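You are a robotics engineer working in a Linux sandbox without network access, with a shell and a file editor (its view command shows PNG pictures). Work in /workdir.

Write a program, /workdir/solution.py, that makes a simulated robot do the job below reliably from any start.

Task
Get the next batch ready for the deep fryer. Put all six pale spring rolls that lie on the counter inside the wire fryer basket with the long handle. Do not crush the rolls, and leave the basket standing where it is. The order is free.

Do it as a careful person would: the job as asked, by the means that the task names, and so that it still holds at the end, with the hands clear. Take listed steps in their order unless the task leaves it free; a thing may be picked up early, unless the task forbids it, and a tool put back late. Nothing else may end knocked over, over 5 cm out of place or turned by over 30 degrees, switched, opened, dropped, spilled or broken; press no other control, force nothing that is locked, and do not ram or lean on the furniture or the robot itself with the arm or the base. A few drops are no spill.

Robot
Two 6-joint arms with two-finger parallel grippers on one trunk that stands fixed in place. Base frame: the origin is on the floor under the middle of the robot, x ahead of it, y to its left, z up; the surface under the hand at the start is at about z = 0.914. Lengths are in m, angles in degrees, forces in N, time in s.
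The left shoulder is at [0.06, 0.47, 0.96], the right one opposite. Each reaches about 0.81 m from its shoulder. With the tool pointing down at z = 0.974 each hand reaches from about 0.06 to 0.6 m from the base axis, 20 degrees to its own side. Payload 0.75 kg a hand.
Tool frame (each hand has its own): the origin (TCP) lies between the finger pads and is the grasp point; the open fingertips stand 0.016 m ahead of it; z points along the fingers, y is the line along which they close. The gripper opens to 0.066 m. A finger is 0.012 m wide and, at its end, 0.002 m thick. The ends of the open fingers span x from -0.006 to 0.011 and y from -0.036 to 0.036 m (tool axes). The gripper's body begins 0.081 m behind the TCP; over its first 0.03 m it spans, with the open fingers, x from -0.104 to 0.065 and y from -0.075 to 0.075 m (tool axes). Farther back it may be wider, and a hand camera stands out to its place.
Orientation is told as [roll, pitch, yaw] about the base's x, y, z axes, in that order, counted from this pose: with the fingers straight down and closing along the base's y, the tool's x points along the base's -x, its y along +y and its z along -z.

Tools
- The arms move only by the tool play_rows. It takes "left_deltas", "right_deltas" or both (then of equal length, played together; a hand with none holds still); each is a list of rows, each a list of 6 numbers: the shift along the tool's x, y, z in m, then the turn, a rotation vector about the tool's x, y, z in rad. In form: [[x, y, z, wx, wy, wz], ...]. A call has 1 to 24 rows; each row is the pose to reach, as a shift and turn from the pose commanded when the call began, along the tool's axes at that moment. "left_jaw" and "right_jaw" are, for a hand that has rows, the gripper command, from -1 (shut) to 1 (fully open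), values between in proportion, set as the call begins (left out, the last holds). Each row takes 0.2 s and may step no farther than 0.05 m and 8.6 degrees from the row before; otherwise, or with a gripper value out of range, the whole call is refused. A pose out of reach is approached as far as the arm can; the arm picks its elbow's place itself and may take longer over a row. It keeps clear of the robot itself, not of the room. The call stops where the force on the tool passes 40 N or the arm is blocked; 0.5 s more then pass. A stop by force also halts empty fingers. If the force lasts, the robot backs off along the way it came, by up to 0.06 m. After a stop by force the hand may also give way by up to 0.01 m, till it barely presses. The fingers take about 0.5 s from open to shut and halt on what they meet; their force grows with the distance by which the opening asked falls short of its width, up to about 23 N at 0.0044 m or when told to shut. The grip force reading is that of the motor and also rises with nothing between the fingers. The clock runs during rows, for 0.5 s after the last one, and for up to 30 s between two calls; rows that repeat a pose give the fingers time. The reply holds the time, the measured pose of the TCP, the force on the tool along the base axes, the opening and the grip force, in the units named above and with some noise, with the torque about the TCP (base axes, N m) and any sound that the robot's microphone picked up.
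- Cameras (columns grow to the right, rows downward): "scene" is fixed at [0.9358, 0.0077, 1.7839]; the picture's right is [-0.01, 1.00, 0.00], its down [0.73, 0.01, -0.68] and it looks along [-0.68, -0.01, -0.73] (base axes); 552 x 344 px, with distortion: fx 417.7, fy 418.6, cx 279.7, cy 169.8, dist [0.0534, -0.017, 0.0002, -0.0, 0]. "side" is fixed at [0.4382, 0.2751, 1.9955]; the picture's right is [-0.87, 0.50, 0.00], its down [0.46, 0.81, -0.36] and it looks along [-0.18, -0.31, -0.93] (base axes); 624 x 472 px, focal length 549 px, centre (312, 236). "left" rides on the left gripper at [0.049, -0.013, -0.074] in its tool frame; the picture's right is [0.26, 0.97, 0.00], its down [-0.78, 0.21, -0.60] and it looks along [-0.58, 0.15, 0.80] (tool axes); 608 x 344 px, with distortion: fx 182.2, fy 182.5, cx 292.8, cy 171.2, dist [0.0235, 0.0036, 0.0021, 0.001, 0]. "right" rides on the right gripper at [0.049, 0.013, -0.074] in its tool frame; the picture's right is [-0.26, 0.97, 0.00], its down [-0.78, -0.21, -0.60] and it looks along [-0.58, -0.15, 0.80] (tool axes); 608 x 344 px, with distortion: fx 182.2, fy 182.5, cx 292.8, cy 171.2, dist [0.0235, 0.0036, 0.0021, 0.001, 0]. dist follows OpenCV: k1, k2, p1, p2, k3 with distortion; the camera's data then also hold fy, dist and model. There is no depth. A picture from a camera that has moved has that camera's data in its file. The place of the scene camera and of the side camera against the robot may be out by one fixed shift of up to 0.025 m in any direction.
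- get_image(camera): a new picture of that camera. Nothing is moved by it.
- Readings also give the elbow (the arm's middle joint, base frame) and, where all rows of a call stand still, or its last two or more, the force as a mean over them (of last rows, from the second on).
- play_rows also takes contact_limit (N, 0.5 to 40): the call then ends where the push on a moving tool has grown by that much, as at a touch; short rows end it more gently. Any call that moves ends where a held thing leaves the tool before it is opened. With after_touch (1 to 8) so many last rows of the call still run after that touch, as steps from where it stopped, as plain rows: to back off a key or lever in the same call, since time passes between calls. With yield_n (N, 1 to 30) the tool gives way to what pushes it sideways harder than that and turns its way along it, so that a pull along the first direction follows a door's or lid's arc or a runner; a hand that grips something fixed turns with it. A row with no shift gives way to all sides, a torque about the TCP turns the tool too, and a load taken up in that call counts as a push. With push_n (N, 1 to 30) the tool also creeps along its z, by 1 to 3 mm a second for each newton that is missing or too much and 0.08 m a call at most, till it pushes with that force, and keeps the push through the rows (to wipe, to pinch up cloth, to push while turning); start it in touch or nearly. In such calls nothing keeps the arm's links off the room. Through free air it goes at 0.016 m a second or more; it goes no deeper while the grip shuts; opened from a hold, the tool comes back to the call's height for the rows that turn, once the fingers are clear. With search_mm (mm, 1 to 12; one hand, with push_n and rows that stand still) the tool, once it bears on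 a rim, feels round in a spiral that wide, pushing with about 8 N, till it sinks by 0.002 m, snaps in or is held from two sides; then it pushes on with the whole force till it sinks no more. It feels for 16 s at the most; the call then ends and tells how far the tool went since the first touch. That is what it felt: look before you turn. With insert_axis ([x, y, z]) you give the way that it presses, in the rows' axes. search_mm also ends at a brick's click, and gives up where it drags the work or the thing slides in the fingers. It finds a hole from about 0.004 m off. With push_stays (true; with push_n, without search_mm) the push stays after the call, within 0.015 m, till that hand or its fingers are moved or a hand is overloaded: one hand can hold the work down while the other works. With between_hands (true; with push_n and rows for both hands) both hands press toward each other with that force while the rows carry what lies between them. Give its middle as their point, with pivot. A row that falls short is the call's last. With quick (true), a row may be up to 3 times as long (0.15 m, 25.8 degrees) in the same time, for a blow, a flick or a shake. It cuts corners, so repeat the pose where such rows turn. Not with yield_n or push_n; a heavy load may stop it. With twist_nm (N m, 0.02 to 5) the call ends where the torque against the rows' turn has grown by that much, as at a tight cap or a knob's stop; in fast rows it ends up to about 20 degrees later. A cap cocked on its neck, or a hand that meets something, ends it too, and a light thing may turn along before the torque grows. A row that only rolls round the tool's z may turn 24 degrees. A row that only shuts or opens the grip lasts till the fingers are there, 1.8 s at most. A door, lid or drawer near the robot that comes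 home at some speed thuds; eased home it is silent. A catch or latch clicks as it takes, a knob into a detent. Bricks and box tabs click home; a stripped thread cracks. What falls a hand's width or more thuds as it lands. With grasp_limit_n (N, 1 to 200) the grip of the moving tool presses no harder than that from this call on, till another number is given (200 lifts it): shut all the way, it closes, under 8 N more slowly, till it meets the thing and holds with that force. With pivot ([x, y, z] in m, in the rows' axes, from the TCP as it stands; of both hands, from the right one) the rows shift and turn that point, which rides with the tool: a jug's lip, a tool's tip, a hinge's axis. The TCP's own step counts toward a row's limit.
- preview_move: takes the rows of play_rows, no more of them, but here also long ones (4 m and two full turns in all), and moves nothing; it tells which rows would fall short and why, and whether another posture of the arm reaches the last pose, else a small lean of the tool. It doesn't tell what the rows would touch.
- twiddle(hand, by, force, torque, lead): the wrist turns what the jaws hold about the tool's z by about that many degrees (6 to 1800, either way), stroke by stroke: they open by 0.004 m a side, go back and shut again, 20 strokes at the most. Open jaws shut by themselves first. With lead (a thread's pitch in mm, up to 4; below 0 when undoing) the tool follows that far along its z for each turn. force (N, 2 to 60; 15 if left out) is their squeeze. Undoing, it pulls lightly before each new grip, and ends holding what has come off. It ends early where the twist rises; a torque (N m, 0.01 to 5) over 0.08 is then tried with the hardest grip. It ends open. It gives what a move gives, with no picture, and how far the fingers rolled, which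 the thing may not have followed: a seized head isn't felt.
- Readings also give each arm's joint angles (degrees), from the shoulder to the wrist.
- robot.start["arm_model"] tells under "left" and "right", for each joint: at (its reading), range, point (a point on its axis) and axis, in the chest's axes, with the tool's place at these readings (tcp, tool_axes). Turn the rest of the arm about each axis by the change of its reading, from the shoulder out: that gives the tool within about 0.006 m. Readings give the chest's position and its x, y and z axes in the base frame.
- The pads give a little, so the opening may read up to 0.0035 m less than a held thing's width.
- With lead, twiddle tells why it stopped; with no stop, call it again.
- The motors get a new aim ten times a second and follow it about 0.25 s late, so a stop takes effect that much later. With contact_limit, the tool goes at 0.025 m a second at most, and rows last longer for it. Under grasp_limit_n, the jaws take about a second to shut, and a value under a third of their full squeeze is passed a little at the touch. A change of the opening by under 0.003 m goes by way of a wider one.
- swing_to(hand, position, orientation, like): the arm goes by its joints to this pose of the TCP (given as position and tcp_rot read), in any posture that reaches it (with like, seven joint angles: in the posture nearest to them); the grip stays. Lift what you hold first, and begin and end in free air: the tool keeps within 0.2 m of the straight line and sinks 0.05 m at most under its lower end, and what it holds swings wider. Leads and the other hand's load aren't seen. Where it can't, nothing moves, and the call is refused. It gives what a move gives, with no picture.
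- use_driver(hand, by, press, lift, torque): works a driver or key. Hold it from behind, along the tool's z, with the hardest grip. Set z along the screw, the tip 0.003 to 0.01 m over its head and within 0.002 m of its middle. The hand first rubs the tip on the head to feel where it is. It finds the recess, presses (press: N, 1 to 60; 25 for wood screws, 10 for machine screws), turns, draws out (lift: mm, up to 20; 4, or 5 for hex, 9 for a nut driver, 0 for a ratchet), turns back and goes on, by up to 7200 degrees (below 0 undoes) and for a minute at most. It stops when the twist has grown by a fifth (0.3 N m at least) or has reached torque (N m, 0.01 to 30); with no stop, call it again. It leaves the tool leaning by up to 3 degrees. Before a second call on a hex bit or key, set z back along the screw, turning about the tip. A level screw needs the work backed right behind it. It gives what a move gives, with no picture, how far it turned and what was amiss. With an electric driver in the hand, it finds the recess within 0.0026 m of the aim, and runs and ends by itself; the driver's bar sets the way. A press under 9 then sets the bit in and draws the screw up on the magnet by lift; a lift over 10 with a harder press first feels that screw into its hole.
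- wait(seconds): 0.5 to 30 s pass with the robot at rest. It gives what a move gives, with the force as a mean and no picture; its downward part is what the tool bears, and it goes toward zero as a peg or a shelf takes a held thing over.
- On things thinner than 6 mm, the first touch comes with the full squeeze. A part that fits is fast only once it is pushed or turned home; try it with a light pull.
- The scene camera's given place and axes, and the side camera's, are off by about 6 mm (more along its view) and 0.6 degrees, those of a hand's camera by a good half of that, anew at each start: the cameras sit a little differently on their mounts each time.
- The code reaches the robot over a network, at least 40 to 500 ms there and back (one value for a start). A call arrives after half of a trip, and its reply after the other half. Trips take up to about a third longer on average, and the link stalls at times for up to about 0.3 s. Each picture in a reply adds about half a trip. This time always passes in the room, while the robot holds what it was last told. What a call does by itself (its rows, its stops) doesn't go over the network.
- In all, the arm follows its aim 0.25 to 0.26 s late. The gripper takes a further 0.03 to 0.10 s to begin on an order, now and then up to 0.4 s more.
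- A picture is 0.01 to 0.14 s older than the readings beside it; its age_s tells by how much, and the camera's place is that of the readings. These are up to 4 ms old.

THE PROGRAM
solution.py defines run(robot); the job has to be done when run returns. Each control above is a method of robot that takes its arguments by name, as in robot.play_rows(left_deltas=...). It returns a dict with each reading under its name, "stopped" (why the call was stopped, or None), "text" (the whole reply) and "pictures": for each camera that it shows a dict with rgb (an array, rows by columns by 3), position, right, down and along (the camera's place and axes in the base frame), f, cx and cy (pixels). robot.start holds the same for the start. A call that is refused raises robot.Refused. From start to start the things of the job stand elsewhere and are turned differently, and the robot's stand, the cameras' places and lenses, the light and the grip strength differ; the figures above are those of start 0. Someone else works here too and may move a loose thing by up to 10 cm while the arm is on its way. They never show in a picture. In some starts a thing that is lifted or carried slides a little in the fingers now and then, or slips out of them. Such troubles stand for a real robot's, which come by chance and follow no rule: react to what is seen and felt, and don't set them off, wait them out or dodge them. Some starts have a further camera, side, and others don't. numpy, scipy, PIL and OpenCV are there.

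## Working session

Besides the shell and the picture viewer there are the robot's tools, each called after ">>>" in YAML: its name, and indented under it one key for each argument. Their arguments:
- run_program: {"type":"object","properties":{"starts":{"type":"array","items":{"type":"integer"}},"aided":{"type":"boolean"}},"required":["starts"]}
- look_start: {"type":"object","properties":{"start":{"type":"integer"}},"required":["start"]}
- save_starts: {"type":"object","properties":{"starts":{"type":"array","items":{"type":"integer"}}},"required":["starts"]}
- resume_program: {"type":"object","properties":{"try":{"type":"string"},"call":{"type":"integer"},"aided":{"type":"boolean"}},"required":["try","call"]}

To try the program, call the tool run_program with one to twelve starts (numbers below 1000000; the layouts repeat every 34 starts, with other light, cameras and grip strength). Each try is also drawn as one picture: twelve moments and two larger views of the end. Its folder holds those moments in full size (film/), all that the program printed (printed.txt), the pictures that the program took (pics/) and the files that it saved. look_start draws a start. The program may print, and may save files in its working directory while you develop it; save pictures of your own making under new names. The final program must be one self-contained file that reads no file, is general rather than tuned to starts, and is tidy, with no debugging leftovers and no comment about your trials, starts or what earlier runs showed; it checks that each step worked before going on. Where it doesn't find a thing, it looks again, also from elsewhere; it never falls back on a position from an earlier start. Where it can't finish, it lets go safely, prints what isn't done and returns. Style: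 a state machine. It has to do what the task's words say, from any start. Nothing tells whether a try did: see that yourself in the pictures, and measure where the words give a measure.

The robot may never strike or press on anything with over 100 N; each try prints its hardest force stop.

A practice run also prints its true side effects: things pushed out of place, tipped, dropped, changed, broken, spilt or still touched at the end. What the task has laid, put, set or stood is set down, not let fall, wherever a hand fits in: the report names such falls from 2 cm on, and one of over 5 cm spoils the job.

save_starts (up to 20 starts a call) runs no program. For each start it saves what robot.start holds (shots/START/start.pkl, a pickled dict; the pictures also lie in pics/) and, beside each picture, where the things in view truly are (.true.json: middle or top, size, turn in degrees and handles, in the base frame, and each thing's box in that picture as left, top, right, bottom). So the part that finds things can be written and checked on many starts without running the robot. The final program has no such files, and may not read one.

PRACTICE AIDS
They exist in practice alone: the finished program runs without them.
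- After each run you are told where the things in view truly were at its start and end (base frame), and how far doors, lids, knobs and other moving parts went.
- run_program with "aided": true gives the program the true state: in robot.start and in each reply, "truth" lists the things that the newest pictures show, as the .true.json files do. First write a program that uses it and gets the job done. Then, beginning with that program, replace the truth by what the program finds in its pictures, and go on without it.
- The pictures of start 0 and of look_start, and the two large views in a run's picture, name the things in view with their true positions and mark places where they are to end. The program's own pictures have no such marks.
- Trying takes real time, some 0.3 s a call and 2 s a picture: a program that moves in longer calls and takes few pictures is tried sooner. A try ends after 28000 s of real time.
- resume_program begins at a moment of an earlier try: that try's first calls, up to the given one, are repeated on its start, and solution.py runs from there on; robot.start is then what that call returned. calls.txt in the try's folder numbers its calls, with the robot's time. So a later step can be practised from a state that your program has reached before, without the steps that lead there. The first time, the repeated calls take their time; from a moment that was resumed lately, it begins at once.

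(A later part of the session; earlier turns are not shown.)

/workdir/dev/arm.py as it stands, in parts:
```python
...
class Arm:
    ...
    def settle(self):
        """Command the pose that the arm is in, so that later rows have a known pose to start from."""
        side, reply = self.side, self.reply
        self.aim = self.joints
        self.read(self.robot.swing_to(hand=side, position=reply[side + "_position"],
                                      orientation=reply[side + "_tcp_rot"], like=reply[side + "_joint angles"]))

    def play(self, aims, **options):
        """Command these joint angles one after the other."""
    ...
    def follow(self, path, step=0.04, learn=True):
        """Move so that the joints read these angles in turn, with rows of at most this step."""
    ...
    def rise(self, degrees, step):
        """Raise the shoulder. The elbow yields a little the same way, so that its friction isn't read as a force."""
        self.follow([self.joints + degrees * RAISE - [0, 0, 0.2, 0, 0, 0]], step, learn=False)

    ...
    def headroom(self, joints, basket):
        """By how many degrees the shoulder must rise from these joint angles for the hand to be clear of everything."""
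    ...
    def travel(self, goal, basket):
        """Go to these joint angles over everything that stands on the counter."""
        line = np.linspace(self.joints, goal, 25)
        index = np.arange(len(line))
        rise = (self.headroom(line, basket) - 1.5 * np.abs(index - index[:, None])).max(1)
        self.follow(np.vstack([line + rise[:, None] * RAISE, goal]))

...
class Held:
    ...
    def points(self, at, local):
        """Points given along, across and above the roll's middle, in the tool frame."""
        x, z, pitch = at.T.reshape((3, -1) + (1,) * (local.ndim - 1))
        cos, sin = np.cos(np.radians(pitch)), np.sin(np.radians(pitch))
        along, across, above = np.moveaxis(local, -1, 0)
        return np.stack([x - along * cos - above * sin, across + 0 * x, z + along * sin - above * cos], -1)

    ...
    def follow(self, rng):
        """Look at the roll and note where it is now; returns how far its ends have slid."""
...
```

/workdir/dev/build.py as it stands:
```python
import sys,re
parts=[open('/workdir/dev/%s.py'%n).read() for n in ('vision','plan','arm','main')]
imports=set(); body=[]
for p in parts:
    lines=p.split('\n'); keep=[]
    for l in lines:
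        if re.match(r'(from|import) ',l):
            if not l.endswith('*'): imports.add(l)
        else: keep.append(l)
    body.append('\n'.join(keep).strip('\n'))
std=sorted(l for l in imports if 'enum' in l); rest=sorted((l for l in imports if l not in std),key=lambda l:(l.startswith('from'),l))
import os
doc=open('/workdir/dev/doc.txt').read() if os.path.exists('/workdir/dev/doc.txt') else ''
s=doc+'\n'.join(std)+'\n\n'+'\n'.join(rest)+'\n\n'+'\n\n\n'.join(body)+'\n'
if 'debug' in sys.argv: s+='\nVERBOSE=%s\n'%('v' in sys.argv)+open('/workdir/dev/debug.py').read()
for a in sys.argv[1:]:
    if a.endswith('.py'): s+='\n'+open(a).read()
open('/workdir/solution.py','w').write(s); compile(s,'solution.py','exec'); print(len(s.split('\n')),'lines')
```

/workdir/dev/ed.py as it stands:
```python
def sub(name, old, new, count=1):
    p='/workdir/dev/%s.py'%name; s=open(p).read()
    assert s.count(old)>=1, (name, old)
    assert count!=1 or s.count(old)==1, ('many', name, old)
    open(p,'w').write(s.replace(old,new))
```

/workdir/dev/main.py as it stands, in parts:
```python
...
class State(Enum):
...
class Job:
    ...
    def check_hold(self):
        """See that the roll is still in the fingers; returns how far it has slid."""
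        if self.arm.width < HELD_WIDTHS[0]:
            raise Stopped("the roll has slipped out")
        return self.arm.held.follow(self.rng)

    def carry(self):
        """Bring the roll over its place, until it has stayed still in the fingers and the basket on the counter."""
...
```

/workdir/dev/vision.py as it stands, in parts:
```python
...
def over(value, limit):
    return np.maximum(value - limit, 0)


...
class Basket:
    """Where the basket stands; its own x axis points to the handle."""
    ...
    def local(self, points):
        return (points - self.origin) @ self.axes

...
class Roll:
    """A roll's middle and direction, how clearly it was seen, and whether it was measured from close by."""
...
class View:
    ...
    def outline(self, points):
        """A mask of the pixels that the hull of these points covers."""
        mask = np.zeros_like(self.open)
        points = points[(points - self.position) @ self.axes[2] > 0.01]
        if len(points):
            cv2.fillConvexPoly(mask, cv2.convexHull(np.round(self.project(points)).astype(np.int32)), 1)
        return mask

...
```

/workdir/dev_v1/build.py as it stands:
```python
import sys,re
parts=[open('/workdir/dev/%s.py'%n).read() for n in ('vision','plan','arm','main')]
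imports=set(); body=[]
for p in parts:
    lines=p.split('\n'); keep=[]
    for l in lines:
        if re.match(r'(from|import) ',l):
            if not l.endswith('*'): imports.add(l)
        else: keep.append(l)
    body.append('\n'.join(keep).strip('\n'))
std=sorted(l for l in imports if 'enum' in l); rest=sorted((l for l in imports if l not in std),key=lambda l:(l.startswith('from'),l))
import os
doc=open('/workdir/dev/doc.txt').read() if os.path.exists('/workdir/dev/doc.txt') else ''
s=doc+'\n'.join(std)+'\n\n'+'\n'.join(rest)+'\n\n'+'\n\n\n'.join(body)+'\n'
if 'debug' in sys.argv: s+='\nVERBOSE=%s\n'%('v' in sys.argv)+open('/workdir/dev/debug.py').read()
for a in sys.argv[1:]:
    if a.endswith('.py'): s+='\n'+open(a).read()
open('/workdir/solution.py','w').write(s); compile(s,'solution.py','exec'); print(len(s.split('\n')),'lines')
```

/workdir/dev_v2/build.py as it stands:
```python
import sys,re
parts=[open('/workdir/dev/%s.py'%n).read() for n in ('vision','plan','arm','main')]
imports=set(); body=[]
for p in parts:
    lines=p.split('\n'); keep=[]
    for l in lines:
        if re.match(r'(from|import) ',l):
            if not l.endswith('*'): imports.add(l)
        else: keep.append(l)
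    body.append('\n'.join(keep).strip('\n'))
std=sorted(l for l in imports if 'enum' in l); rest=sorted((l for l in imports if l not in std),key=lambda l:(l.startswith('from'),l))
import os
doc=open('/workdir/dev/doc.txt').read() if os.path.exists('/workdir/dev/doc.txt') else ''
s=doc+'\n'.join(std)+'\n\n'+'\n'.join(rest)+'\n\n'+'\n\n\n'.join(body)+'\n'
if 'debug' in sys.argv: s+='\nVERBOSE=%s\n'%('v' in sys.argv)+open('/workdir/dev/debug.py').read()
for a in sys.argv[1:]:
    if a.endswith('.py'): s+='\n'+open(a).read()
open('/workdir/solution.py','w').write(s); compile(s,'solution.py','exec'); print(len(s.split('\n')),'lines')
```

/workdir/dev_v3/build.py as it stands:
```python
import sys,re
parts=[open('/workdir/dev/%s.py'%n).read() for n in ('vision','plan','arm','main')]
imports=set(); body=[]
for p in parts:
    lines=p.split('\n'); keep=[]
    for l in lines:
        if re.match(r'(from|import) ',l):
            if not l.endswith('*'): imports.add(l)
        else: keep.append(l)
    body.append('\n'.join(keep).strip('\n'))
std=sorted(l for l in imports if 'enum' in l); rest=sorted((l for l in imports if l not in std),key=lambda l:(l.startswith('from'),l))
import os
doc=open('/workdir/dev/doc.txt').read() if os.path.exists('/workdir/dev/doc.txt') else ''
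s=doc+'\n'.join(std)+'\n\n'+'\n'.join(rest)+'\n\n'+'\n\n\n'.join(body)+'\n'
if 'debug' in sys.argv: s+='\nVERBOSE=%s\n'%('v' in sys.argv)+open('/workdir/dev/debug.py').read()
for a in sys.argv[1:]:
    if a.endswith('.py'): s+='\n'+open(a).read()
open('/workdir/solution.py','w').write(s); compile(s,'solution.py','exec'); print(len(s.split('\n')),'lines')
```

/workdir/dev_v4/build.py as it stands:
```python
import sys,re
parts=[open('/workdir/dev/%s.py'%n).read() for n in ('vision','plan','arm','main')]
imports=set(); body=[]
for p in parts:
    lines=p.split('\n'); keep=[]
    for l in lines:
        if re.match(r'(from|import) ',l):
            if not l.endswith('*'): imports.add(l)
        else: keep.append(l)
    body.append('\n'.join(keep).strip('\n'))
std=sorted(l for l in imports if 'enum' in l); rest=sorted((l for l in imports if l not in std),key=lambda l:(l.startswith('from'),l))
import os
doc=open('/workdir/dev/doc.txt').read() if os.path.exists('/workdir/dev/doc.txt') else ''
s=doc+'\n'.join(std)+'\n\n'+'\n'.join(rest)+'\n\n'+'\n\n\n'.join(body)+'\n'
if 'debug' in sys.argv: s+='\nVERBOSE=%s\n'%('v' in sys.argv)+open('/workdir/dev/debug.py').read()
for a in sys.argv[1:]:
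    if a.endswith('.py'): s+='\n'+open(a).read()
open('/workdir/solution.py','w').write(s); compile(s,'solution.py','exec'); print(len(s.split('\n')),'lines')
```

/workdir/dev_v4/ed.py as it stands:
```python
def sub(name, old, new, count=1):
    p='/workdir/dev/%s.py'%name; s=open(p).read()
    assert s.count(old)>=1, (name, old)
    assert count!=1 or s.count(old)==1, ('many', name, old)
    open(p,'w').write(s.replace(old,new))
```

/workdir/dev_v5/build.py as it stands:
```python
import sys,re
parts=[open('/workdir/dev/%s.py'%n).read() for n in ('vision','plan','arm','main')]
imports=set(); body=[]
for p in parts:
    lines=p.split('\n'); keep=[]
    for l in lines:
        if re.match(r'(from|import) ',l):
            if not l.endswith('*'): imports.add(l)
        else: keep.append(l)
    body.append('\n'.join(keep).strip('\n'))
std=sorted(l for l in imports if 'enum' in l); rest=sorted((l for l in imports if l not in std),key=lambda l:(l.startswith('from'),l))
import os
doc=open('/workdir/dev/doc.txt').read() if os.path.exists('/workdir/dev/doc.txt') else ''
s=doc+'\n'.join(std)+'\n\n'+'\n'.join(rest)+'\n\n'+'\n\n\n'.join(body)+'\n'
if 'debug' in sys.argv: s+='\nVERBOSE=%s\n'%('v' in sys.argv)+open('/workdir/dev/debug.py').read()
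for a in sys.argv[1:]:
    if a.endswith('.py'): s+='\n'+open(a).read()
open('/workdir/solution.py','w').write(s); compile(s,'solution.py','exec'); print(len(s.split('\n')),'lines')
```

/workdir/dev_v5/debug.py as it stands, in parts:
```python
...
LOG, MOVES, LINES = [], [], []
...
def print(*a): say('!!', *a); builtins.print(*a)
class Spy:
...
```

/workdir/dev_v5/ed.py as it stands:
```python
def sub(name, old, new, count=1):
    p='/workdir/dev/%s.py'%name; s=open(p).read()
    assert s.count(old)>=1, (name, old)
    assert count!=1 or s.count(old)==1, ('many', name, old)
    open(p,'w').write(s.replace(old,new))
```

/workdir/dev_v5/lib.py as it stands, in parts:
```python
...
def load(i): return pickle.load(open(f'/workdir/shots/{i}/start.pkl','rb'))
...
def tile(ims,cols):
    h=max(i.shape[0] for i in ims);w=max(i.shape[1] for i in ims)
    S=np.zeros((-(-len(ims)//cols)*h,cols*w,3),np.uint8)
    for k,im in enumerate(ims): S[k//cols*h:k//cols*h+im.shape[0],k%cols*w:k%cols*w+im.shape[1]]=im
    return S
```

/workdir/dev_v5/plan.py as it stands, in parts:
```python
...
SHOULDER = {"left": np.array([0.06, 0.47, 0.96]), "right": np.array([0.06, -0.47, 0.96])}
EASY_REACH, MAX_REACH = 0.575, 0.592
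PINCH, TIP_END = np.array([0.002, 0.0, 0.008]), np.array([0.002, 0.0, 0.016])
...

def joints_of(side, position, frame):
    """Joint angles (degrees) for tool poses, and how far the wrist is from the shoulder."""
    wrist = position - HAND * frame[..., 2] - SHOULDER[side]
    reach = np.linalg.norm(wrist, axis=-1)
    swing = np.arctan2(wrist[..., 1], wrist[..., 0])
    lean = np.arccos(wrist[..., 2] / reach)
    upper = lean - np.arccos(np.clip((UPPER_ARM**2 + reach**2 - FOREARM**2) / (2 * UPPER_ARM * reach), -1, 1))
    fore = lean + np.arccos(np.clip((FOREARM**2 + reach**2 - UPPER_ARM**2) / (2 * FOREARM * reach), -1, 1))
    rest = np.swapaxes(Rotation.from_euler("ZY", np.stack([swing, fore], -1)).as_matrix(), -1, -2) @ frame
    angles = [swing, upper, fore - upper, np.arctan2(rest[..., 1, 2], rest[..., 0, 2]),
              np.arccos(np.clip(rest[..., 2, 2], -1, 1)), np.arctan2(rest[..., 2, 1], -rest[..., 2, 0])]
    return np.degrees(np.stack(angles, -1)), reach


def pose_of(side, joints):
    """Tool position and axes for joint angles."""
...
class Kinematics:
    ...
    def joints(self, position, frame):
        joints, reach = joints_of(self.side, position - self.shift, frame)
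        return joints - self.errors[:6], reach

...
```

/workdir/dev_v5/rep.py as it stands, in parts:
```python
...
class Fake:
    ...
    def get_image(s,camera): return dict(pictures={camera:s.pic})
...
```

```bash
cd /workdir && cat > /tmp/e4.py <<'E'
import sys; sys.path.insert(0,'/workdir/dev')
from ed import sub
sub('arm','''    def pose(self):
        return self.model.pose(self.joints)
''','''    def withdraw(self, basket):
        """Rise clear of everything, then bend a stretched elbow; again both joints turn the same way."""
        bend = over(EASY_ELBOW - self.joints[2], 0) * np.array([0, 0.25, 1, 0, 0, 0])
        self.rise(self.headroom(np.linspace(self.joints, self.joints + bend, 5), basket).max() + 1, 0.02)
        if bend.any():
            self.follow([self.joints + bend], 0.02, learn=False)

    def pose(self):
        return self.model.pose(self.joints)
''')
sub('arm','''RAISE = np.array([0, -1.0, 0, 0, 0, 0])
''','''RAISE, EASY_ELBOW = np.array([0, -1.0, 0, 0, 0, 0]), 50.0
''')
sub('arm','''    def outline(self):
        return self.points(self.at, np.linspace([-0.05, 0, -0.012], [0.05, 0, -0.012], 5))[0]
''','''    def outline(self):
        return self.points(self.at, np.linspace([-0.05, 0, -0.012], [0.05, 0, -0.012], 5))[0]

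    def roll(self):
        """Where it is in the base frame."""
        a, b = carry(self.outline()[[0, -1]], *self.arm.pose())
        return Roll((a + b) / 2, np.degrees(np.arctan2(b[1] - a[1], b[0] - a[0])))
''')
sub('main','''        arm = self.arm
        if arm:
            arm.rise(arm.headroom(arm.joints[None], self.basket)[0] + 1, 0.02)
            if arm.held and arm.width > HELD_WIDTHS[0]:
                self.check_hold()
                return State.INSPECT
            self.released += bool(arm.held)
            arm.held = None
            arm.jaw(FULL_OPENING)
''','''        arm = self.arm
        if arm:
            last = arm.held and arm.held.roll()
            arm.withdraw(self.basket)
            if arm.held and arm.width > HELD_WIDTHS[0]:
                self.check_hold()
                return State.INSPECT
            if last:
                self.note_fall(last)
            arm.held = None
            arm.jaw(FULL_OPENING)
''')
sub('main','''    def sight_roll(self, within):''','''    def note_fall(self, roll):
        """A roll has slipped out here. If it fell into the basket, the pile may be higher than it looks."""
        self.released += 1
        if (np.abs(self.basket.local(roll.centre)[:2]) < HALF).all():
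            self.laid.append(roll)
            self.stop_short = 1.5

    def sight_roll(self, within):''')
sub('main','''        arm.follow([goal], 0.008, learn=False)
''','''        arm.follow([goal + self.stop_short * RAISE], 0.008, learn=False)
''')
sub('main','''        self.calibrated, self.calibrations, self.set_downs, self.released = False, 0, 0, 0
''','''        self.calibrated, self.calibrations, self.set_downs, self.released, self.stop_short = False, 0, 0, 0, 0.0
''')
sub('main','''released counts the set-downs together with the rolls that slipped out.
''','''released counts the set-downs together with the rolls that slipped out.
    stop_short is by how many degrees of the shoulder a set-down ends above its planned place.
''')
E
python3 /tmp/e4.py; cat > dev/x_fold.py <<'E'
# ---- development only: get out of a stretched pose
def run(robot):
    spy = Spy(robot); pics = {}
    for s in SHOULDER: pics[s] = robot.get_image(camera=s)['pictures'][s]
    spy.start = dict(robot.start, pictures=pics)
    arm = Arm(spy, 'right'); basket = Basket(0.447, 0.051, -2)
    for k in range(3):
        try:
            arm.withdraw(basket); arm.travel(np.array([0, 10, 60, 0, 108, 0.]), basket); break
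        except Stopped as e: print('stopped', e)
    for m in MOVES:
        r = m['reply']; print(m['name'], len(m['kw'].get('right_deltas', [])), r['right_position'], r['right_joint angles'], r['right_contact_force'], bool(r['stopped']))
E
python3 dev/build.py debug dev/x_fold.py
```

```text
1700 lines
```

>>> resume_program:
  try: "025_start55"
  call: 79
  aided: true

```text
start 55: the program ran to its end; ended at 174 s after 10 calls; force stops 4, the hardest at 40 N; side effects: spring roll was dropped, not set down; spring roll was let fall 10 cm into its place; picture: runs/031_start55/film.png
truly, at the start (base frame, m): spring roll middle [0.57, -0.118, 0.926], turned 164.0 degrees; fryer basket top [0.447, 0.051, 0.918], turned 88.0 degrees; spring roll middle [0.377, -0.281, 0.925], turned -5.0 degrees; spring roll middle [0.405, -0.175, 0.926], turned -141.0 degrees; spring roll middle [0.481, 0.215, 0.926], turned -81.0 degrees; spring roll middle [0.42, 0.26, 0.926], turned -90.0 degrees; spring roll middle [0.356, 0.251, 0.927], turned 62.0 degrees; tea towel middle [0.399, 0.46, 0.917], its own corners [[0.304, 0.322, 0.915], [0.31, 0.321, 0.917], [0.31, 0.331, 0.918], [0.307, 0.333, 0.919]], 26% lying open; raw chicken nugget middle [0.6, -0.42, 0.933], turned -89.0 degrees; kitchen scale tare button middle [0.569, 0.325, 0.933], slid to -0.0 (shut 0.0, open 0.002); trivet middle [0.44, 0.77, 0.923], turned -90.0 degrees; raw chicken nugget middle [0.642, -0.454, 0.933], turned -93.0 degrees; raw chicken nugget middle [0.642, -0.386, 0.933], turned 94.0 degrees; kitchen scale middle [0.655, 0.38, 0.923], turned -90.0 degrees; dinner plate middle [0.665, -0.42, 0.926], turned -90.0 degrees
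truly, at the end (base frame, m): spring roll middle [0.57, -0.118, 0.926], turned 164.0 degrees; fryer basket top [0.447, 0.051, 0.918], turned 88.0 degrees; spring roll middle [0.513, 0.061, 0.929], turned 82.0 degrees; spring roll middle [0.446, -0.053, 0.926], turned 178.0 degrees; spring roll middle [0.481, 0.215, 0.926], turned -81.0 degrees; spring roll middle [0.42, 0.26, 0.926], turned -90.0 degrees; spring roll middle [0.356, 0.251, 0.927], turned 62.0 degrees; tea towel middle [0.399, 0.46, 0.917], its own corners [[0.304, 0.322, 0.915], [0.31, 0.321, 0.917], [0.31, 0.331, 0.918], [0.307, 0.333, 0.919]], 26% lying open; kitchen scale tare button middle [0.569, 0.325, 0.933], slid to -0.0 (shut 0.0, open 0.002); trivet middle [0.44, 0.77, 0.923], turned -90.0 degrees; fryer basket middle [0.549, 0.047, 0.995], turned 88.0 degrees; kitchen scale middle [0.655, 0.38, 0.923], turned -90.0 degrees
truly, parts that move: kitchen scale tare button slides from 0 (shut) to 2 (open) mm: -0 at the start, -0 to -0 on the way, -0 at the end
stopped stopped in row 5 (right hand): the force on the tool passed its limit at 40 N (the readings are from after the stop); the commanded pose is now the measured one
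stopped stopped in row 5 (right hand): the force on the tool passed its limit at 40 N (the readings are from after the stop); the commanded pose is now the measured one
stopped stopped in row 1 (right hand): the force on the tool passed its limit at 40 N (the readings are from after the stop); the commanded pose is now the measured one
swing_to 0 [0.4409, -0.0446, 1.0985] [50.7, 47.9, 0.0, 7.5, -7.5, 106.6, 57.9] [-3.7, -4.7, -4.8] False
play_rows 20 [0.3233, -0.1881, 1.4035] [50.6, 12.4, 0.0, 7.7, -7.4, 106.4, 58.0] [0.1, -0.1, -11.8] False
play_rows 20 [0.3462, -0.1599, 1.3579] [50.7, 20.2, 0.0, 3.4, -7.6, 110.5, 57.7] [-0.7, -1.1, -11.3] True
swing_to 0 [0.348, -0.1576, 1.354] [50.7, 18.7, 0.0, 7.3, -7.5, 109.0, 58.0] [2.1, 3.7, 10.1] False
play_rows 5 [0.3293, -0.1824, 1.3855] [50.3, 15.5, 0.0, 5.0, -7.1, 109.9, 57.9] [5.2, 3.7, 5.8] False
play_rows 19 [0.3529, -0.1527, 1.3274] [50.3, 23.2, 0.0, 3.0, -7.3, 114.4, 57.5] [12.4, 15.1, 24.6] True
swing_to 0 [0.354, -0.1506, 1.3264] [50.4, 21.0, 0.0, 8.0, -7.1, 111.9, 58.0] [0.2, 0.7, 6.0] False
play_rows 6 [0.3578, -0.1465, 1.3145] [50.4, 23.7, 0.0, 5.3, -7.2, 114.1, 57.7] [-3.8, -5.6, -14.2] True
```

```bash
cd /workdir && python3 - <<'E'
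import pickle,glob,numpy as np
o=[]
for run in sorted(glob.glob('runs/019*')+glob.glob('runs/02[01345]*')):
    M=pickle.load(open(run+'/log.pkl','rb'))['moves']
    e=[(m['reply'][s+'_joint angles'][3],m['state']) for m in M for s in ('left','right')]
    o.append('%.0f%s'%(min(e)[0],min(e)[1][0]))
print(' '.join(o))
E
cat > dev/x_fold.py <<'E'
# ---- development only: get out of a stretched pose
def run(robot):
    spy = Spy(robot); pics = {}
    for s in SHOULDER: pics[s] = robot.get_image(camera=s)['pictures'][s]
    spy.start = dict(robot.start, pictures=pics)
    arm = Arm(spy, 'right'); basket = Basket(0.447, 0.051, -2)
    for k in range(3):
        try:
            arm.settle()
            p, f = pose_of('right', arm.aim); w = p - HAND * f[:, 2] - SHOULDER['right']
            if arm.reach > 0.56: arm.play(np.tile(joints_of('right', p - w * (1 - 0.56 / arm.reach), f)[0], (2, 1)))
            arm.travel(np.array([0, 10, 60, 0, 108, 0.]), basket); break
        except Stopped as e: print('stopped', str(e)[:20])
    for m in MOVES:
        r = m['reply']; print(m['name'], len(m['kw'].get('right_deltas', [])), r['right_position'], r['right_joint angles'], r['right_contact_force'], bool(r['stopped']))
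E
python3 dev/build.py debug dev/x_fold.py
```

```text
40c 40c 42g 38g 41c 39s 38c 40s 36s 40c 41c 41c 35c 38g 42i 34s 40i 40c 40i 41i 40c 41c 40c 40i 38s 38c 37c 37s 33s 39i 40c 39i 39c 40c 40c 39c 37c 5i 40c 41c 40i 39s
1703 lines
```

>>> resume_program:
  try: "025_start55"
  call: 79

```text
start 55: the program ran to its end; ended at 167 s after 8 calls; force stops 4, the hardest at 40 N; side effects: spring roll was dropped, not set down; spring roll was let fall 10 cm into its place; picture: runs/032_start55/film.png
truly, at the start (base frame, m): spring roll middle [0.57, -0.118, 0.926], turned 164.0 degrees; fryer basket top [0.447, 0.051, 0.918], turned 88.0 degrees; spring roll middle [0.377, -0.281, 0.925], turned -5.0 degrees; spring roll middle [0.405, -0.175, 0.926], turned -141.0 degrees; spring roll middle [0.481, 0.215, 0.926], turned -81.0 degrees; spring roll middle [0.42, 0.26, 0.926], turned -90.0 degrees; spring roll middle [0.356, 0.251, 0.927], turned 62.0 degrees; tea towel middle [0.399, 0.46, 0.917], its own corners [[0.304, 0.322, 0.915], [0.31, 0.321, 0.917], [0.31, 0.331, 0.918], [0.307, 0.333, 0.919]], 26% lying open; raw chicken nugget middle [0.6, -0.42, 0.933], turned -89.0 degrees; kitchen scale tare button middle [0.569, 0.325, 0.933], slid to -0.0 (shut 0.0, open 0.002); trivet middle [0.44, 0.77, 0.923], turned -90.0 degrees; raw chicken nugget middle [0.642, -0.454, 0.933], turned -93.0 degrees; raw chicken nugget middle [0.642, -0.386, 0.933], turned 94.0 degrees; kitchen scale middle [0.655, 0.38, 0.923], turned -90.0 degrees; dinner plate middle [0.665, -0.42, 0.926], turned -90.0 degrees
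truly, at the end (base frame, m): spring roll middle [0.57, -0.118, 0.926], turned 164.0 degrees; fryer basket top [0.447, 0.051, 0.918], turned 88.0 degrees; spring roll middle [0.513, 0.061, 0.929], turned 82.0 degrees; spring roll middle [0.446, -0.053, 0.926], turned 178.0 degrees; spring roll middle [0.481, 0.215, 0.926], turned -81.0 degrees; spring roll middle [0.42, 0.26, 0.926], turned -90.0 degrees; spring roll middle [0.356, 0.251, 0.927], turned 62.0 degrees; fryer basket middle [0.549, 0.047, 0.995], turned 88.0 degrees; tea towel middle [0.399, 0.46, 0.917], its own corners [[0.304, 0.322, 0.915], [0.31, 0.321, 0.917], [0.31, 0.331, 0.918], [0.307, 0.333, 0.919]], 26% lying open; skimmer middle [0.715, -0.235, 0.923], turned 1.0 degrees; kitchen scale tare button middle [0.569, 0.325, 0.933], slid to -0.0 (shut 0.0, open 0.002); trivet middle [0.44, 0.77, 0.923], turned -90.0 degrees; raw chicken nugget middle [0.642, -0.386, 0.933], turned 94.0 degrees; raw chicken nugget middle [0.6, -0.42, 0.933], turned -89.0 degrees; raw chicken nugget middle [0.69, -0.386, 0.933], turned -87.0 degrees; kitchen scale middle [0.655, 0.38, 0.923], turned -90.0 degrees
truly, parts that move: kitchen scale tare button slides from 0 (shut) to 2 (open) mm: -0 at the start, -0 to -0 on the way, -0 at the end
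stopped stopped in row 1 (ri
stopped stopped in row 1 (ri
stopped stopped in row 1 (ri
swing_to 0 [0.443, -0.0423, 1.0893] [50.7, 48.0, 0.0, 9.3, -7.5, 105.5, 58.0] [-1.2, -1.5, -8.1] False
play_rows 2 [0.4326, -0.0534, 1.0807] [50.7, 49.6, 0.0, 6.8, -7.5, 111.4, 57.8] [3.2, 5.2, 4.9] True
swing_to 0 [0.4332, -0.0528, 1.0733] [50.7, 50.1, 0.0, 7.4, -7.5, 111.4, 57.8] [4.4, 5.1, 8.1] False
play_rows 2 [0.4278, -0.0583, 1.0524] [50.7, 52.2, 0.0, 7.1, -7.5, 114.7, 57.7] [9.8, 11.9, 10.6] True
swing_to 0 [0.4277, -0.0582, 1.0409] [50.7, 53.6, 0.0, 6.8, -7.5, 115.4, 57.6] [16.9, 18.8, 16.5] False
play_rows 2 [0.4256, -0.0604, 1.0253] [50.7, 54.8, 0.0, 7.4, -7.5, 116.6, 57.5] [-3.0, -3.3, -5.1] True
```

```bash
cd /workdir && cat > /tmp/e5.py <<'E'
import sys; sys.path.insert(0,'/workdir/dev')
from ed import sub
sub('plan','EASY_REACH, MAX_REACH = 0.575, 0.592','EASY_REACH, MAX_REACH, FULL_REACH = 0.575, 0.592, 0.598')
sub('plan','''def joints_of(side, position, frame):
    """Joint angles (degrees) for tool poses, and how far the wrist is from the shoulder."""''','''def joints_of(side, position, frame, most=UPPER_ARM + FOREARM):
    """Joint angles (degrees) for tool poses, and how far the wrist is from the shoulder; it goes at most so far."""''')
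sub('plan','''    upper = lean - np.arccos(np.clip((UPPER_ARM**2 + reach**2 - FOREARM**2) / (2 * UPPER_ARM * reach), -1, 1))
    fore = lean + np.arccos(np.clip((FOREARM**2 + reach**2 - UPPER_ARM**2) / (2 * FOREARM * reach), -1, 1))
''','''    span = np.minimum(reach, most)
    upper = lean - np.arccos(np.clip((UPPER_ARM**2 + span**2 - FOREARM**2) / (2 * UPPER_ARM * span), -1, 1))
    fore = lean + np.arccos(np.clip((FOREARM**2 + span**2 - UPPER_ARM**2) / (2 * FOREARM * span), -1, 1))
''')
sub('plan','joints_of(self.side, position - self.shift, frame)','joints_of(self.side, position - self.shift, frame, FULL_REACH)')
E
python3 /tmp/e5.py; cat > dev/x_fold.py <<'E'
# ---- development only: get out of a stretched pose
def run(robot):
    spy = Spy(robot)
    for side, sign in (('left', 1), ('right', -1)):
        arm = Arm(spy, side); out = []
        for how in ('rise', 'withdraw'):
            for elbow, wrist in ((30, 100), (24, 100), (18, 100), (24, 60), (18, 60)):
                k0 = len(MOVES); tag = ''
                try:
                    arm.follow([[-15 * sign, 25, elbow, 0, wrist, 0]]); arm.follow([[-15 * sign, 45, elbow + 0.2, 0, wrist, 0]])
                except Stopped: tag += 'in '
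                for k in range(6):
                    try:
                        if how == 'withdraw': arm.withdraw(None)
                        elif k: arm.rise(2, 0.02)
                        arm.travel(arm.home, None); break
                    except Stopped: tag += 'x'
                out.append('%s %d/%d %s F%.0f' % (how, elbow, wrist, tag, max(np.linalg.norm(m['reply'][side + '_contact_force']) for m in MOVES[k0:])))
        print(side, ' | '.join(out))
E
python3 dev/build.py debug dev/x_fold.py
```

```text
1708 lines
```

>>> run_program:
  starts: [496671]
  aided: true

```text
start 496671: the program ran to its end; ended at 238 s after 82 calls; force stops 0; side effects: none; picture: runs/033_start496671/film.png
truly, at the start (base frame, m): spring roll middle [0.53, -0.27, 0.926], turned 76.0 degrees; fryer basket top [0.49, 0.1, 0.918], turned 90.0 degrees; spring roll middle [0.525, -0.081, 0.925], turned -172.0 degrees; spring roll middle [0.397, -0.161, 0.926], turned -58.0 degrees; spring roll middle [0.661, 0.29, 0.926], turned 175.0 degrees; spring roll middle [0.511, 0.245, 0.926], turned -31.0 degrees; spring roll middle [0.407, 0.254, 0.927], turned 81.0 degrees; tea towel middle [0.449, 0.51, 0.917], its own corners [[0.354, 0.372, 0.915], [0.36, 0.371, 0.917], [0.36, 0.381, 0.918], [0.357, 0.383, 0.919]], 26% lying open; kitchen scale tare button middle [0.619, 0.375, 0.933], slid to -0.0 (shut 0.0, open 0.002); raw chicken nugget middle [0.65, -0.37, 0.933], turned -89.0 degrees
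truly, at the end (base frame, m): spring roll middle [0.53, -0.27, 0.926], turned 76.0 degrees; fryer basket top [0.49, 0.1, 0.918], turned 90.0 degrees; spring roll middle [0.525, -0.081, 0.925], turned -172.0 degrees; spring roll middle [0.397, -0.161, 0.926], turned -58.0 degrees; spring roll middle [0.661, 0.29, 0.926], turned 175.0 degrees; spring roll middle [0.511, 0.245, 0.926], turned -31.0 degrees; spring roll middle [0.407, 0.254, 0.927], turned 81.0 degrees; tea towel middle [0.449, 0.51, 0.917], its own corners [[0.354, 0.372, 0.915], [0.36, 0.371, 0.917], [0.36, 0.381, 0.918], [0.357, 0.383, 0.919]], 26% lying open; kitchen scale tare button middle [0.619, 0.375, 0.933], slid to -0.0 (shut 0.0, open 0.002); raw chicken nugget middle [0.65, -0.37, 0.933], turned -89.0 degrees
truly, parts that move: kitchen scale tare button slides from 0 (shut) to 2 (open) mm: -0 at the start, -0 to -0 on the way, -0 at the end
left rise 30/100  F29 | rise 24/100  F16 | rise 18/100  F30 | rise 24/60  F16 | rise 18/60  F32 | withdraw 30/100  F29 | withdraw 24/100  F31 | withdraw 18/100  F32 | withdraw 24/60  F19 | withdraw 18/60  F36
right rise 30/100  F25 | rise 24/100  F26 | rise 18/100  F13 | rise 24/60  F26 | rise 18/60  F19 | withdraw 30/100  F26 | withdraw 24/100  F28 | withdraw 18/100  F27 | withdraw 24/60  F31 | withdraw 18/60  F26
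```

```bash
cd /workdir && cat > /tmp/e6.py <<'E'
import sys; sys.path.insert(0,'/workdir/dev')
from ed import sub
sub('arm','''    def withdraw(self, basket):
        """Rise clear of everything, then bend a stretched elbow; again both joints turn the same way."""
        bend = over(EASY_ELBOW - self.joints[2], 0) * np.array([0, 0.25, 1, 0, 0, 0])
        self.rise(self.headroom(np.linspace(self.joints, self.joints + bend, 5), basket).max() + 1, 0.02)
        if bend.any():
            self.follow([self.joints + bend], 0.02, learn=False)

''','')
sub('arm','''RAISE, EASY_ELBOW = np.array([0, -1.0, 0, 0, 0, 0]), 50.0
''','''RAISE = np.array([0, -1.0, 0, 0, 0, 0])
''')
sub('main','''            last = arm.held and arm.held.roll()
            arm.withdraw(self.basket)
            if arm.held and arm.width > HELD_WIDTHS[0]:
                self.check_hold()
                return State.INSPECT
            if last:
                self.note_fall(last)
''','''            carried = arm.held and arm.held.roll()
            arm.rise(arm.headroom(arm.joints[None], self.basket)[0] + 1, 0.02)
            if carried and arm.width > HELD_WIDTHS[0]:
                self.check_hold()
                return State.INSPECT
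            if carried:
                self.note_fall(carried)
''')
E
python3 /tmp/e6.py; python3 dev/build.py debug dev/x_trouble.py
```

```text
1719 lines
```

>>> run_program:
  starts: [46,55,56,60,63]
  aided: true

```text
start 46: the program ran to its end; ended at 443 s after 241 calls; force stops 0; side effects: spring roll was dropped, not set down; spring roll was let fall 3 cm into its place; spring roll was let fall 15 cm into its place; picture: runs/034_start46/film.png
truly, at the start (base frame, m): spring roll middle [0.472, -0.363, 0.926], turned 140.0 degrees; fryer basket top [0.44, 0.0, 0.918], turned 90.0 degrees; spring roll middle [0.508, -0.141, 0.925], turned 166.0 degrees; spring roll middle [0.341, -0.239, 0.926], turned 67.0 degrees; spring roll middle [0.581, 0.198, 0.926], turned 21.0 degrees; spring roll middle [0.444, 0.187, 0.926], turned -12.0 degrees; spring roll middle [0.33, 0.209, 0.927], turned -1.0 degrees; tea towel middle [0.399, 0.41, 0.917], its own corners [[0.304, 0.272, 0.915], [0.31, 0.271, 0.917], [0.31, 0.281, 0.918], [0.307, 0.283, 0.919]], 26% lying open; trivet middle [0.44, 0.72, 0.923], turned -90.0 degrees; raw chicken nugget middle [0.6, -0.47, 0.933], turned -89.0 degrees; kitchen scale tare button middle [0.569, 0.275, 0.933], slid to -0.0 (shut 0.0, open 0.002); raw chicken nugget middle [0.642, -0.436, 0.933], turned 94.0 degrees; raw chicken nugget middle [0.642, -0.504, 0.933], turned -93.0 degrees; dinner plate middle [0.665, -0.47, 0.926], turned -90.0 degrees; kitchen scale middle [0.655, 0.33, 0.923], turned -90.0 degrees
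truly, at the end (base frame, m): spring roll middle [0.488, 0.01, 0.938], turned 98.0 degrees; fryer basket top [0.44, 0.0, 0.918], turned 90.0 degrees; spring roll middle [0.451, -0.014, 0.951], turned 103.0 degrees; spring roll middle [0.432, 0.002, 0.93], turned 103.0 degrees; spring roll middle [0.466, -0.013, 0.93], turned -77.0 degrees; spring roll middle [0.404, -0.032, 0.93], turned 99.0 degrees; spring roll middle [0.515, -0.001, 0.931], turned -88.0 degrees; tea towel middle [0.399, 0.41, 0.917], its own corners [[0.304, 0.272, 0.915], [0.31, 0.271, 0.917], [0.31, 0.281, 0.918], [0.307, 0.283, 0.919]], 26% lying open; trivet middle [0.44, 0.72, 0.923], turned -90.0 degrees; raw chicken nugget middle [0.6, -0.47, 0.933], turned -89.0 degrees; kitchen scale tare button middle [0.569, 0.275, 0.933], slid to -0.0 (shut 0.0, open 0.002); raw chicken nugget middle [0.642, -0.436, 0.933], turned 94.0 degrees; raw chicken nugget middle [0.642, -0.504, 0.933], turned -93.0 degrees; dinner plate middle [0.665, -0.47, 0.926], turned -90.0 degrees
truly, parts that move: kitchen scale tare button slides from 0 (shut) to 2 (open) mm: -0 at the start, -0 to -0 on the way, -0 at the end; left cupboard door turns from 0 (shut) to 108 (open) degrees: 0 at the start, 0 to 0 on the way, 0 at the end
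CARRY was cut short: emulated slip
CARRY was cut short: emulated slip
Done: 6 rolls are in the basket.

start 55: the program ran to its end; ended at 476 s after 254 calls; force stops 0; side effects: none; picture: runs/034_start55/film.png
truly, at the start (base frame, m): spring roll middle [0.57, -0.118, 0.926], turned 164.0 degrees; fryer basket top [0.447, 0.051, 0.918], turned 88.0 degrees; spring roll middle [0.377, -0.281, 0.925], turned -5.0 degrees; spring roll middle [0.405, -0.175, 0.926], turned -141.0 degrees; spring roll middle [0.481, 0.215, 0.926], turned -81.0 degrees; spring roll middle [0.42, 0.26, 0.926], turned -90.0 degrees; spring roll middle [0.356, 0.251, 0.927], turned 62.0 degrees; tea towel middle [0.399, 0.46, 0.917], its own corners [[0.304, 0.322, 0.915], [0.31, 0.321, 0.917], [0.31, 0.331, 0.918], [0.307, 0.333, 0.919]], 26% lying open; raw chicken nugget middle [0.6, -0.42, 0.933], turned -89.0 degrees; kitchen scale tare button middle [0.569, 0.325, 0.933], slid to -0.0 (shut 0.0, open 0.002); trivet middle [0.44, 0.77, 0.923], turned -90.0 degrees; raw chicken nugget middle [0.642, -0.454, 0.933], turned -93.0 degrees; raw chicken nugget middle [0.642, -0.386, 0.933], turned 94.0 degrees; kitchen scale middle [0.655, 0.38, 0.923], turned -90.0 degrees; dinner plate middle [0.665, -0.42, 0.926], turned -90.0 degrees
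truly, at the end (base frame, m): spring roll middle [0.477, 0.063, 0.931], turned -89.0 degrees; fryer basket top [0.447, 0.051, 0.918], turned 88.0 degrees; spring roll middle [0.513, 0.055, 0.929], turned 101.0 degrees; spring roll middle [0.506, 0.036, 0.951], turned 65.0 degrees; spring roll middle [0.453, 0.052, 0.932], turned -89.0 degrees; spring roll middle [0.423, 0.045, 0.93], turned 92.0 degrees; spring roll middle [0.49, 0.072, 0.957], turned -111.0 degrees; tea towel middle [0.399, 0.46, 0.917], its own corners [[0.304, 0.322, 0.915], [0.31, 0.321, 0.917], [0.31, 0.331, 0.918], [0.307, 0.333, 0.919]], 26% lying open; kitchen scale tare button middle [0.569, 0.325, 0.933], slid to -0.0 (shut 0.0, open 0.002); raw chicken nugget middle [0.6, -0.42, 0.933], turned -89.0 degrees; raw chicken nugget middle [0.642, -0.454, 0.933], turned -93.0 degrees; raw chicken nugget middle [0.642, -0.386, 0.933], turned 94.0 degrees; kitchen scale middle [0.655, 0.38, 0.923], turned -90.0 degrees; dinner plate middle [0.665, -0.42, 0.926], turned -90.0 degrees
truly, parts that move: kitchen scale tare button slides from 0 (shut) to 2 (open) mm: -0 at the start, -0 to -0 on the way, -0 at the end; left cupboard door turns from 0 (shut) to 108 (open) degrees: 0 at the start, 0 to 0 on the way, 0 at the end
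CARRY was cut short: emulated slip
CARRY was cut short: emulated slip
Done: 6 rolls are in the basket.

start 56: the program ran to its end; ended at 461 s after 240 calls; force stops 0; side effects: spring roll was dropped, not set down; spring roll was let fall 16 cm into its place; picture: runs/034_start56/film.png
truly, at the start (base frame, m): spring roll middle [0.482, -0.153, 0.926], turned 168.0 degrees; fryer basket top [0.345, 0.016, 0.918], turned 88.0 degrees; spring roll middle [0.4, -0.24, 0.925], turned 173.0 degrees; spring roll middle [0.28, -0.295, 0.926], turned 156.0 degrees; spring roll middle [0.452, 0.178, 0.926], turned 21.0 degrees; spring roll middle [0.37, 0.21, 0.926], turned -90.0 degrees; spring roll middle [0.286, 0.232, 0.927], turned 169.0 degrees; tea towel middle [0.349, 0.41, 0.917], its own corners [[0.254, 0.272, 0.915], [0.26, 0.271, 0.917], [0.26, 0.281, 0.918], [0.257, 0.283, 0.919]], 26% lying open; raw chicken nugget middle [0.55, -0.47, 0.933], turned -89.0 degrees; trivet middle [0.39, 0.72, 0.923], turned -90.0 degrees; kitchen scale tare button middle [0.519, 0.275, 0.933], slid to -0.0 (shut 0.0, open 0.002); raw chicken nugget middle [0.592, -0.504, 0.933], turned -93.0 degrees; raw chicken nugget middle [0.592, -0.436, 0.933], turned 94.0 degrees; dinner plate middle [0.615, -0.47, 0.926], turned -90.0 degrees; kitchen scale middle [0.605, 0.33, 0.923], turned -90.0 degrees; raw chicken nugget middle [0.641, -0.505, 0.932], turned 87.0 degrees
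truly, at the end (base frame, m): spring roll middle [0.416, 0.019, 0.93], turned -93.0 degrees; fryer basket top [0.345, 0.016, 0.918], turned 88.0 degrees; spring roll middle [0.362, 0.019, 0.929], turned -93.0 degrees; spring roll middle [0.307, 0.015, 0.93], turned 89.0 degrees; spring roll middle [0.388, 0.077, 0.942], turned 13.0 degrees; spring roll middle [0.389, 0.013, 0.933], turned 87.0 degrees; spring roll middle [0.334, 0.027, 0.933], turned 89.0 degrees; tea towel middle [0.349, 0.41, 0.917], its own corners [[0.254, 0.272, 0.915], [0.26, 0.271, 0.917], [0.26, 0.281, 0.918], [0.257, 0.283, 0.919]], 26% lying open; raw chicken nugget middle [0.55, -0.47, 0.933], turned -89.0 degrees; trivet middle [0.39, 0.72, 0.923], turned -90.0 degrees; raw chicken nugget middle [0.592, -0.504, 0.933], turned -93.0 degrees; raw chicken nugget middle [0.592, -0.436, 0.933], turned 94.0 degrees; kitchen scale tare button middle [0.519, 0.275, 0.933], slid to -0.0 (shut 0.0, open 0.002); dinner plate middle [0.615, -0.47, 0.926], turned -90.0 degrees; raw chicken nugget middle [0.641, -0.505, 0.932], turned 87.0 degrees; raw chicken nugget middle [0.64, -0.436, 0.933], turned -87.0 degrees
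truly, parts that move: kitchen scale tare button slides from 0 (shut) to 2 (open) mm: -0 at the start, -0 to -0 on the way, -0 at the end; left cupboard door turns from 0 (shut) to 108 (open) degrees: 0 at the start, 0 to 0 on the way, 0 at the end
CARRY was cut short: emulated slip
CARRY was cut short: emulated slip
Done: 6 rolls are in the basket.

start 60: the program ran to its end; ended at 430 s after 240 calls; force stops 0; side effects: spring roll was dropped, not set down; spring roll was let fall 13 cm into its place; picture: runs/034_start60/film.png
truly, at the start (base frame, m): spring roll middle [0.507, -0.15, 0.926], turned 4.0 degrees; fryer basket top [0.452, -0.012, 0.918], turned 89.0 degrees; spring roll middle [0.391, -0.307, 0.925], turned -104.0 degrees; spring roll middle [0.343, -0.182, 0.926], turned -67.0 degrees; spring roll middle [0.562, 0.18, 0.926], turned 178.0 degrees; spring roll middle [0.435, 0.252, 0.926], turned 60.0 degrees; spring roll middle [0.31, 0.209, 0.927], turned 72.0 degrees; tea towel middle [0.399, 0.46, 0.917], its own corners [[0.304, 0.322, 0.915], [0.31, 0.321, 0.917], [0.31, 0.331, 0.918], [0.307, 0.333, 0.919]], 26% lying open; raw chicken nugget middle [0.6, -0.42, 0.933], turned -89.0 degrees; kitchen scale tare button middle [0.569, 0.325, 0.933], slid to -0.0 (shut 0.0, open 0.002); trivet middle [0.44, 0.77, 0.923], turned -90.0 degrees; raw chicken nugget middle [0.642, -0.454, 0.933], turned -93.0 degrees; raw chicken nugget middle [0.642, -0.386, 0.933], turned 94.0 degrees; kitchen scale middle [0.655, 0.38, 0.923], turned -90.0 degrees; dinner plate middle [0.665, -0.42, 0.926], turned -90.0 degrees
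truly, at the end (base frame, m): spring roll middle [0.478, 0.001, 0.954], turned 92.0 degrees; fryer basket top [0.452, -0.012, 0.918], turned 89.0 degrees; spring roll middle [0.427, 0.002, 0.929], turned -96.0 degrees; spring roll middle [0.45, -0.048, 0.939], turned -83.0 degrees; spring roll middle [0.474, -0.026, 0.93], turned 106.0 degrees; spring roll middle [0.523, -0.025, 0.93], turned -90.0 degrees; spring roll middle [0.496, 0.002, 0.938], turned 98.0 degrees; tea towel middle [0.399, 0.46, 0.917], its own corners [[0.304, 0.322, 0.915], [0.31, 0.321, 0.917], [0.31, 0.331, 0.918], [0.307, 0.333, 0.919]], 26% lying open; raw chicken nugget middle [0.6, -0.42, 0.933], turned -89.0 degrees; kitchen scale tare button middle [0.569, 0.325, 0.933], slid to -0.0 (shut 0.0, open 0.002); trivet middle [0.44, 0.77, 0.923], turned -90.0 degrees; raw chicken nugget middle [0.642, -0.454, 0.933], turned -93.0 degrees; raw chicken nugget middle [0.642, -0.386, 0.933], turned 94.0 degrees; kitchen scale middle [0.655, 0.38, 0.923], turned -90.0 degrees; dinner plate middle [0.665, -0.42, 0.926], turned -90.0 degrees
truly, parts that move: kitchen scale tare button slides from 0 (shut) to 2 (open) mm: -0 at the start, -0 to -0 on the way, -0 at the end; left cupboard door turns from 0 (shut) to 108 (open) degrees: 0 at the start, 0 to 0 on the way, 0 at the end
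CARRY was cut short: emulated slip
CARRY was cut short: emulated slip
Done: 6 rolls are in the basket.

start 63: the program ran to its end; ended at 456 s after 256 calls; force stops 0; side effects: spring roll was dropped, not set down; spring roll was let fall 4 cm into its place; spring roll was let fall 14 cm into its place; picture: runs/034_start63/film.png
truly, at the start (base frame, m): spring roll middle [0.533, -0.263, 0.926], turned -64.0 degrees; fryer basket top [0.415, -0.013, 0.918], turned 92.0 degrees; spring roll middle [0.528, -0.157, 0.925], turned 161.0 degrees; spring roll middle [0.406, -0.297, 0.926], turned 36.0 degrees; spring roll middle [0.552, 0.17, 0.926], turned -73.0 degrees; spring roll middle [0.479, 0.174, 0.926], turned 79.0 degrees; spring roll middle [0.385, 0.226, 0.927], turned -144.0 degrees; tea towel middle [0.449, 0.41, 0.917], its own corners [[0.354, 0.272, 0.915], [0.36, 0.271, 0.917], [0.36, 0.281, 0.918], [0.357, 0.283, 0.919]], 26% lying open; trivet middle [0.49, 0.72, 0.923], turned -90.0 degrees; raw chicken nugget middle [0.65, -0.47, 0.933], turned -89.0 degrees; kitchen scale tare button middle [0.619, 0.275, 0.933], slid to -0.0 (shut 0.0, open 0.002)
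truly, at the end (base frame, m): spring roll middle [0.413, -0.022, 0.931], turned 93.0 degrees; fryer basket top [0.415, -0.013, 0.918], turned 92.0 degrees; spring roll middle [0.433, 0.004, 0.951], turned -83.0 degrees; spring roll middle [0.384, -0.006, 0.93], turned 91.0 degrees; spring roll middle [0.442, -0.024, 0.93], turned -89.0 degrees; spring roll middle [0.464, -0.011, 0.948], turned 96.0 degrees; spring roll middle [0.491, -0.024, 0.934], turned -80.0 degrees; tea towel middle [0.449, 0.41, 0.917], its own corners [[0.354, 0.272, 0.915], [0.36, 0.271, 0.917], [0.36, 0.281, 0.918], [0.357, 0.283, 0.919]], 26% lying open; trivet middle [0.49, 0.72, 0.923], turned -90.0 degrees; raw chicken nugget middle [0.65, -0.47, 0.933], turned -89.0 degrees; kitchen scale tare button middle [0.619, 0.275, 0.933], slid to -0.0 (shut 0.0, open 0.002)
truly, parts that move: kitchen scale tare button slides from 0 (shut) to 2 (open) mm: -0 at the start, -0 to -0 on the way, -0 at the end; left cupboard door turns from 0 (shut) to 108 (open) degrees: 0 at the start, 0 to 0 on the way, 0 at the end
CARRY was cut short: emulated slip
CARRY was cut short: emulated slip
Done: 6 rolls are in the basket.
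```

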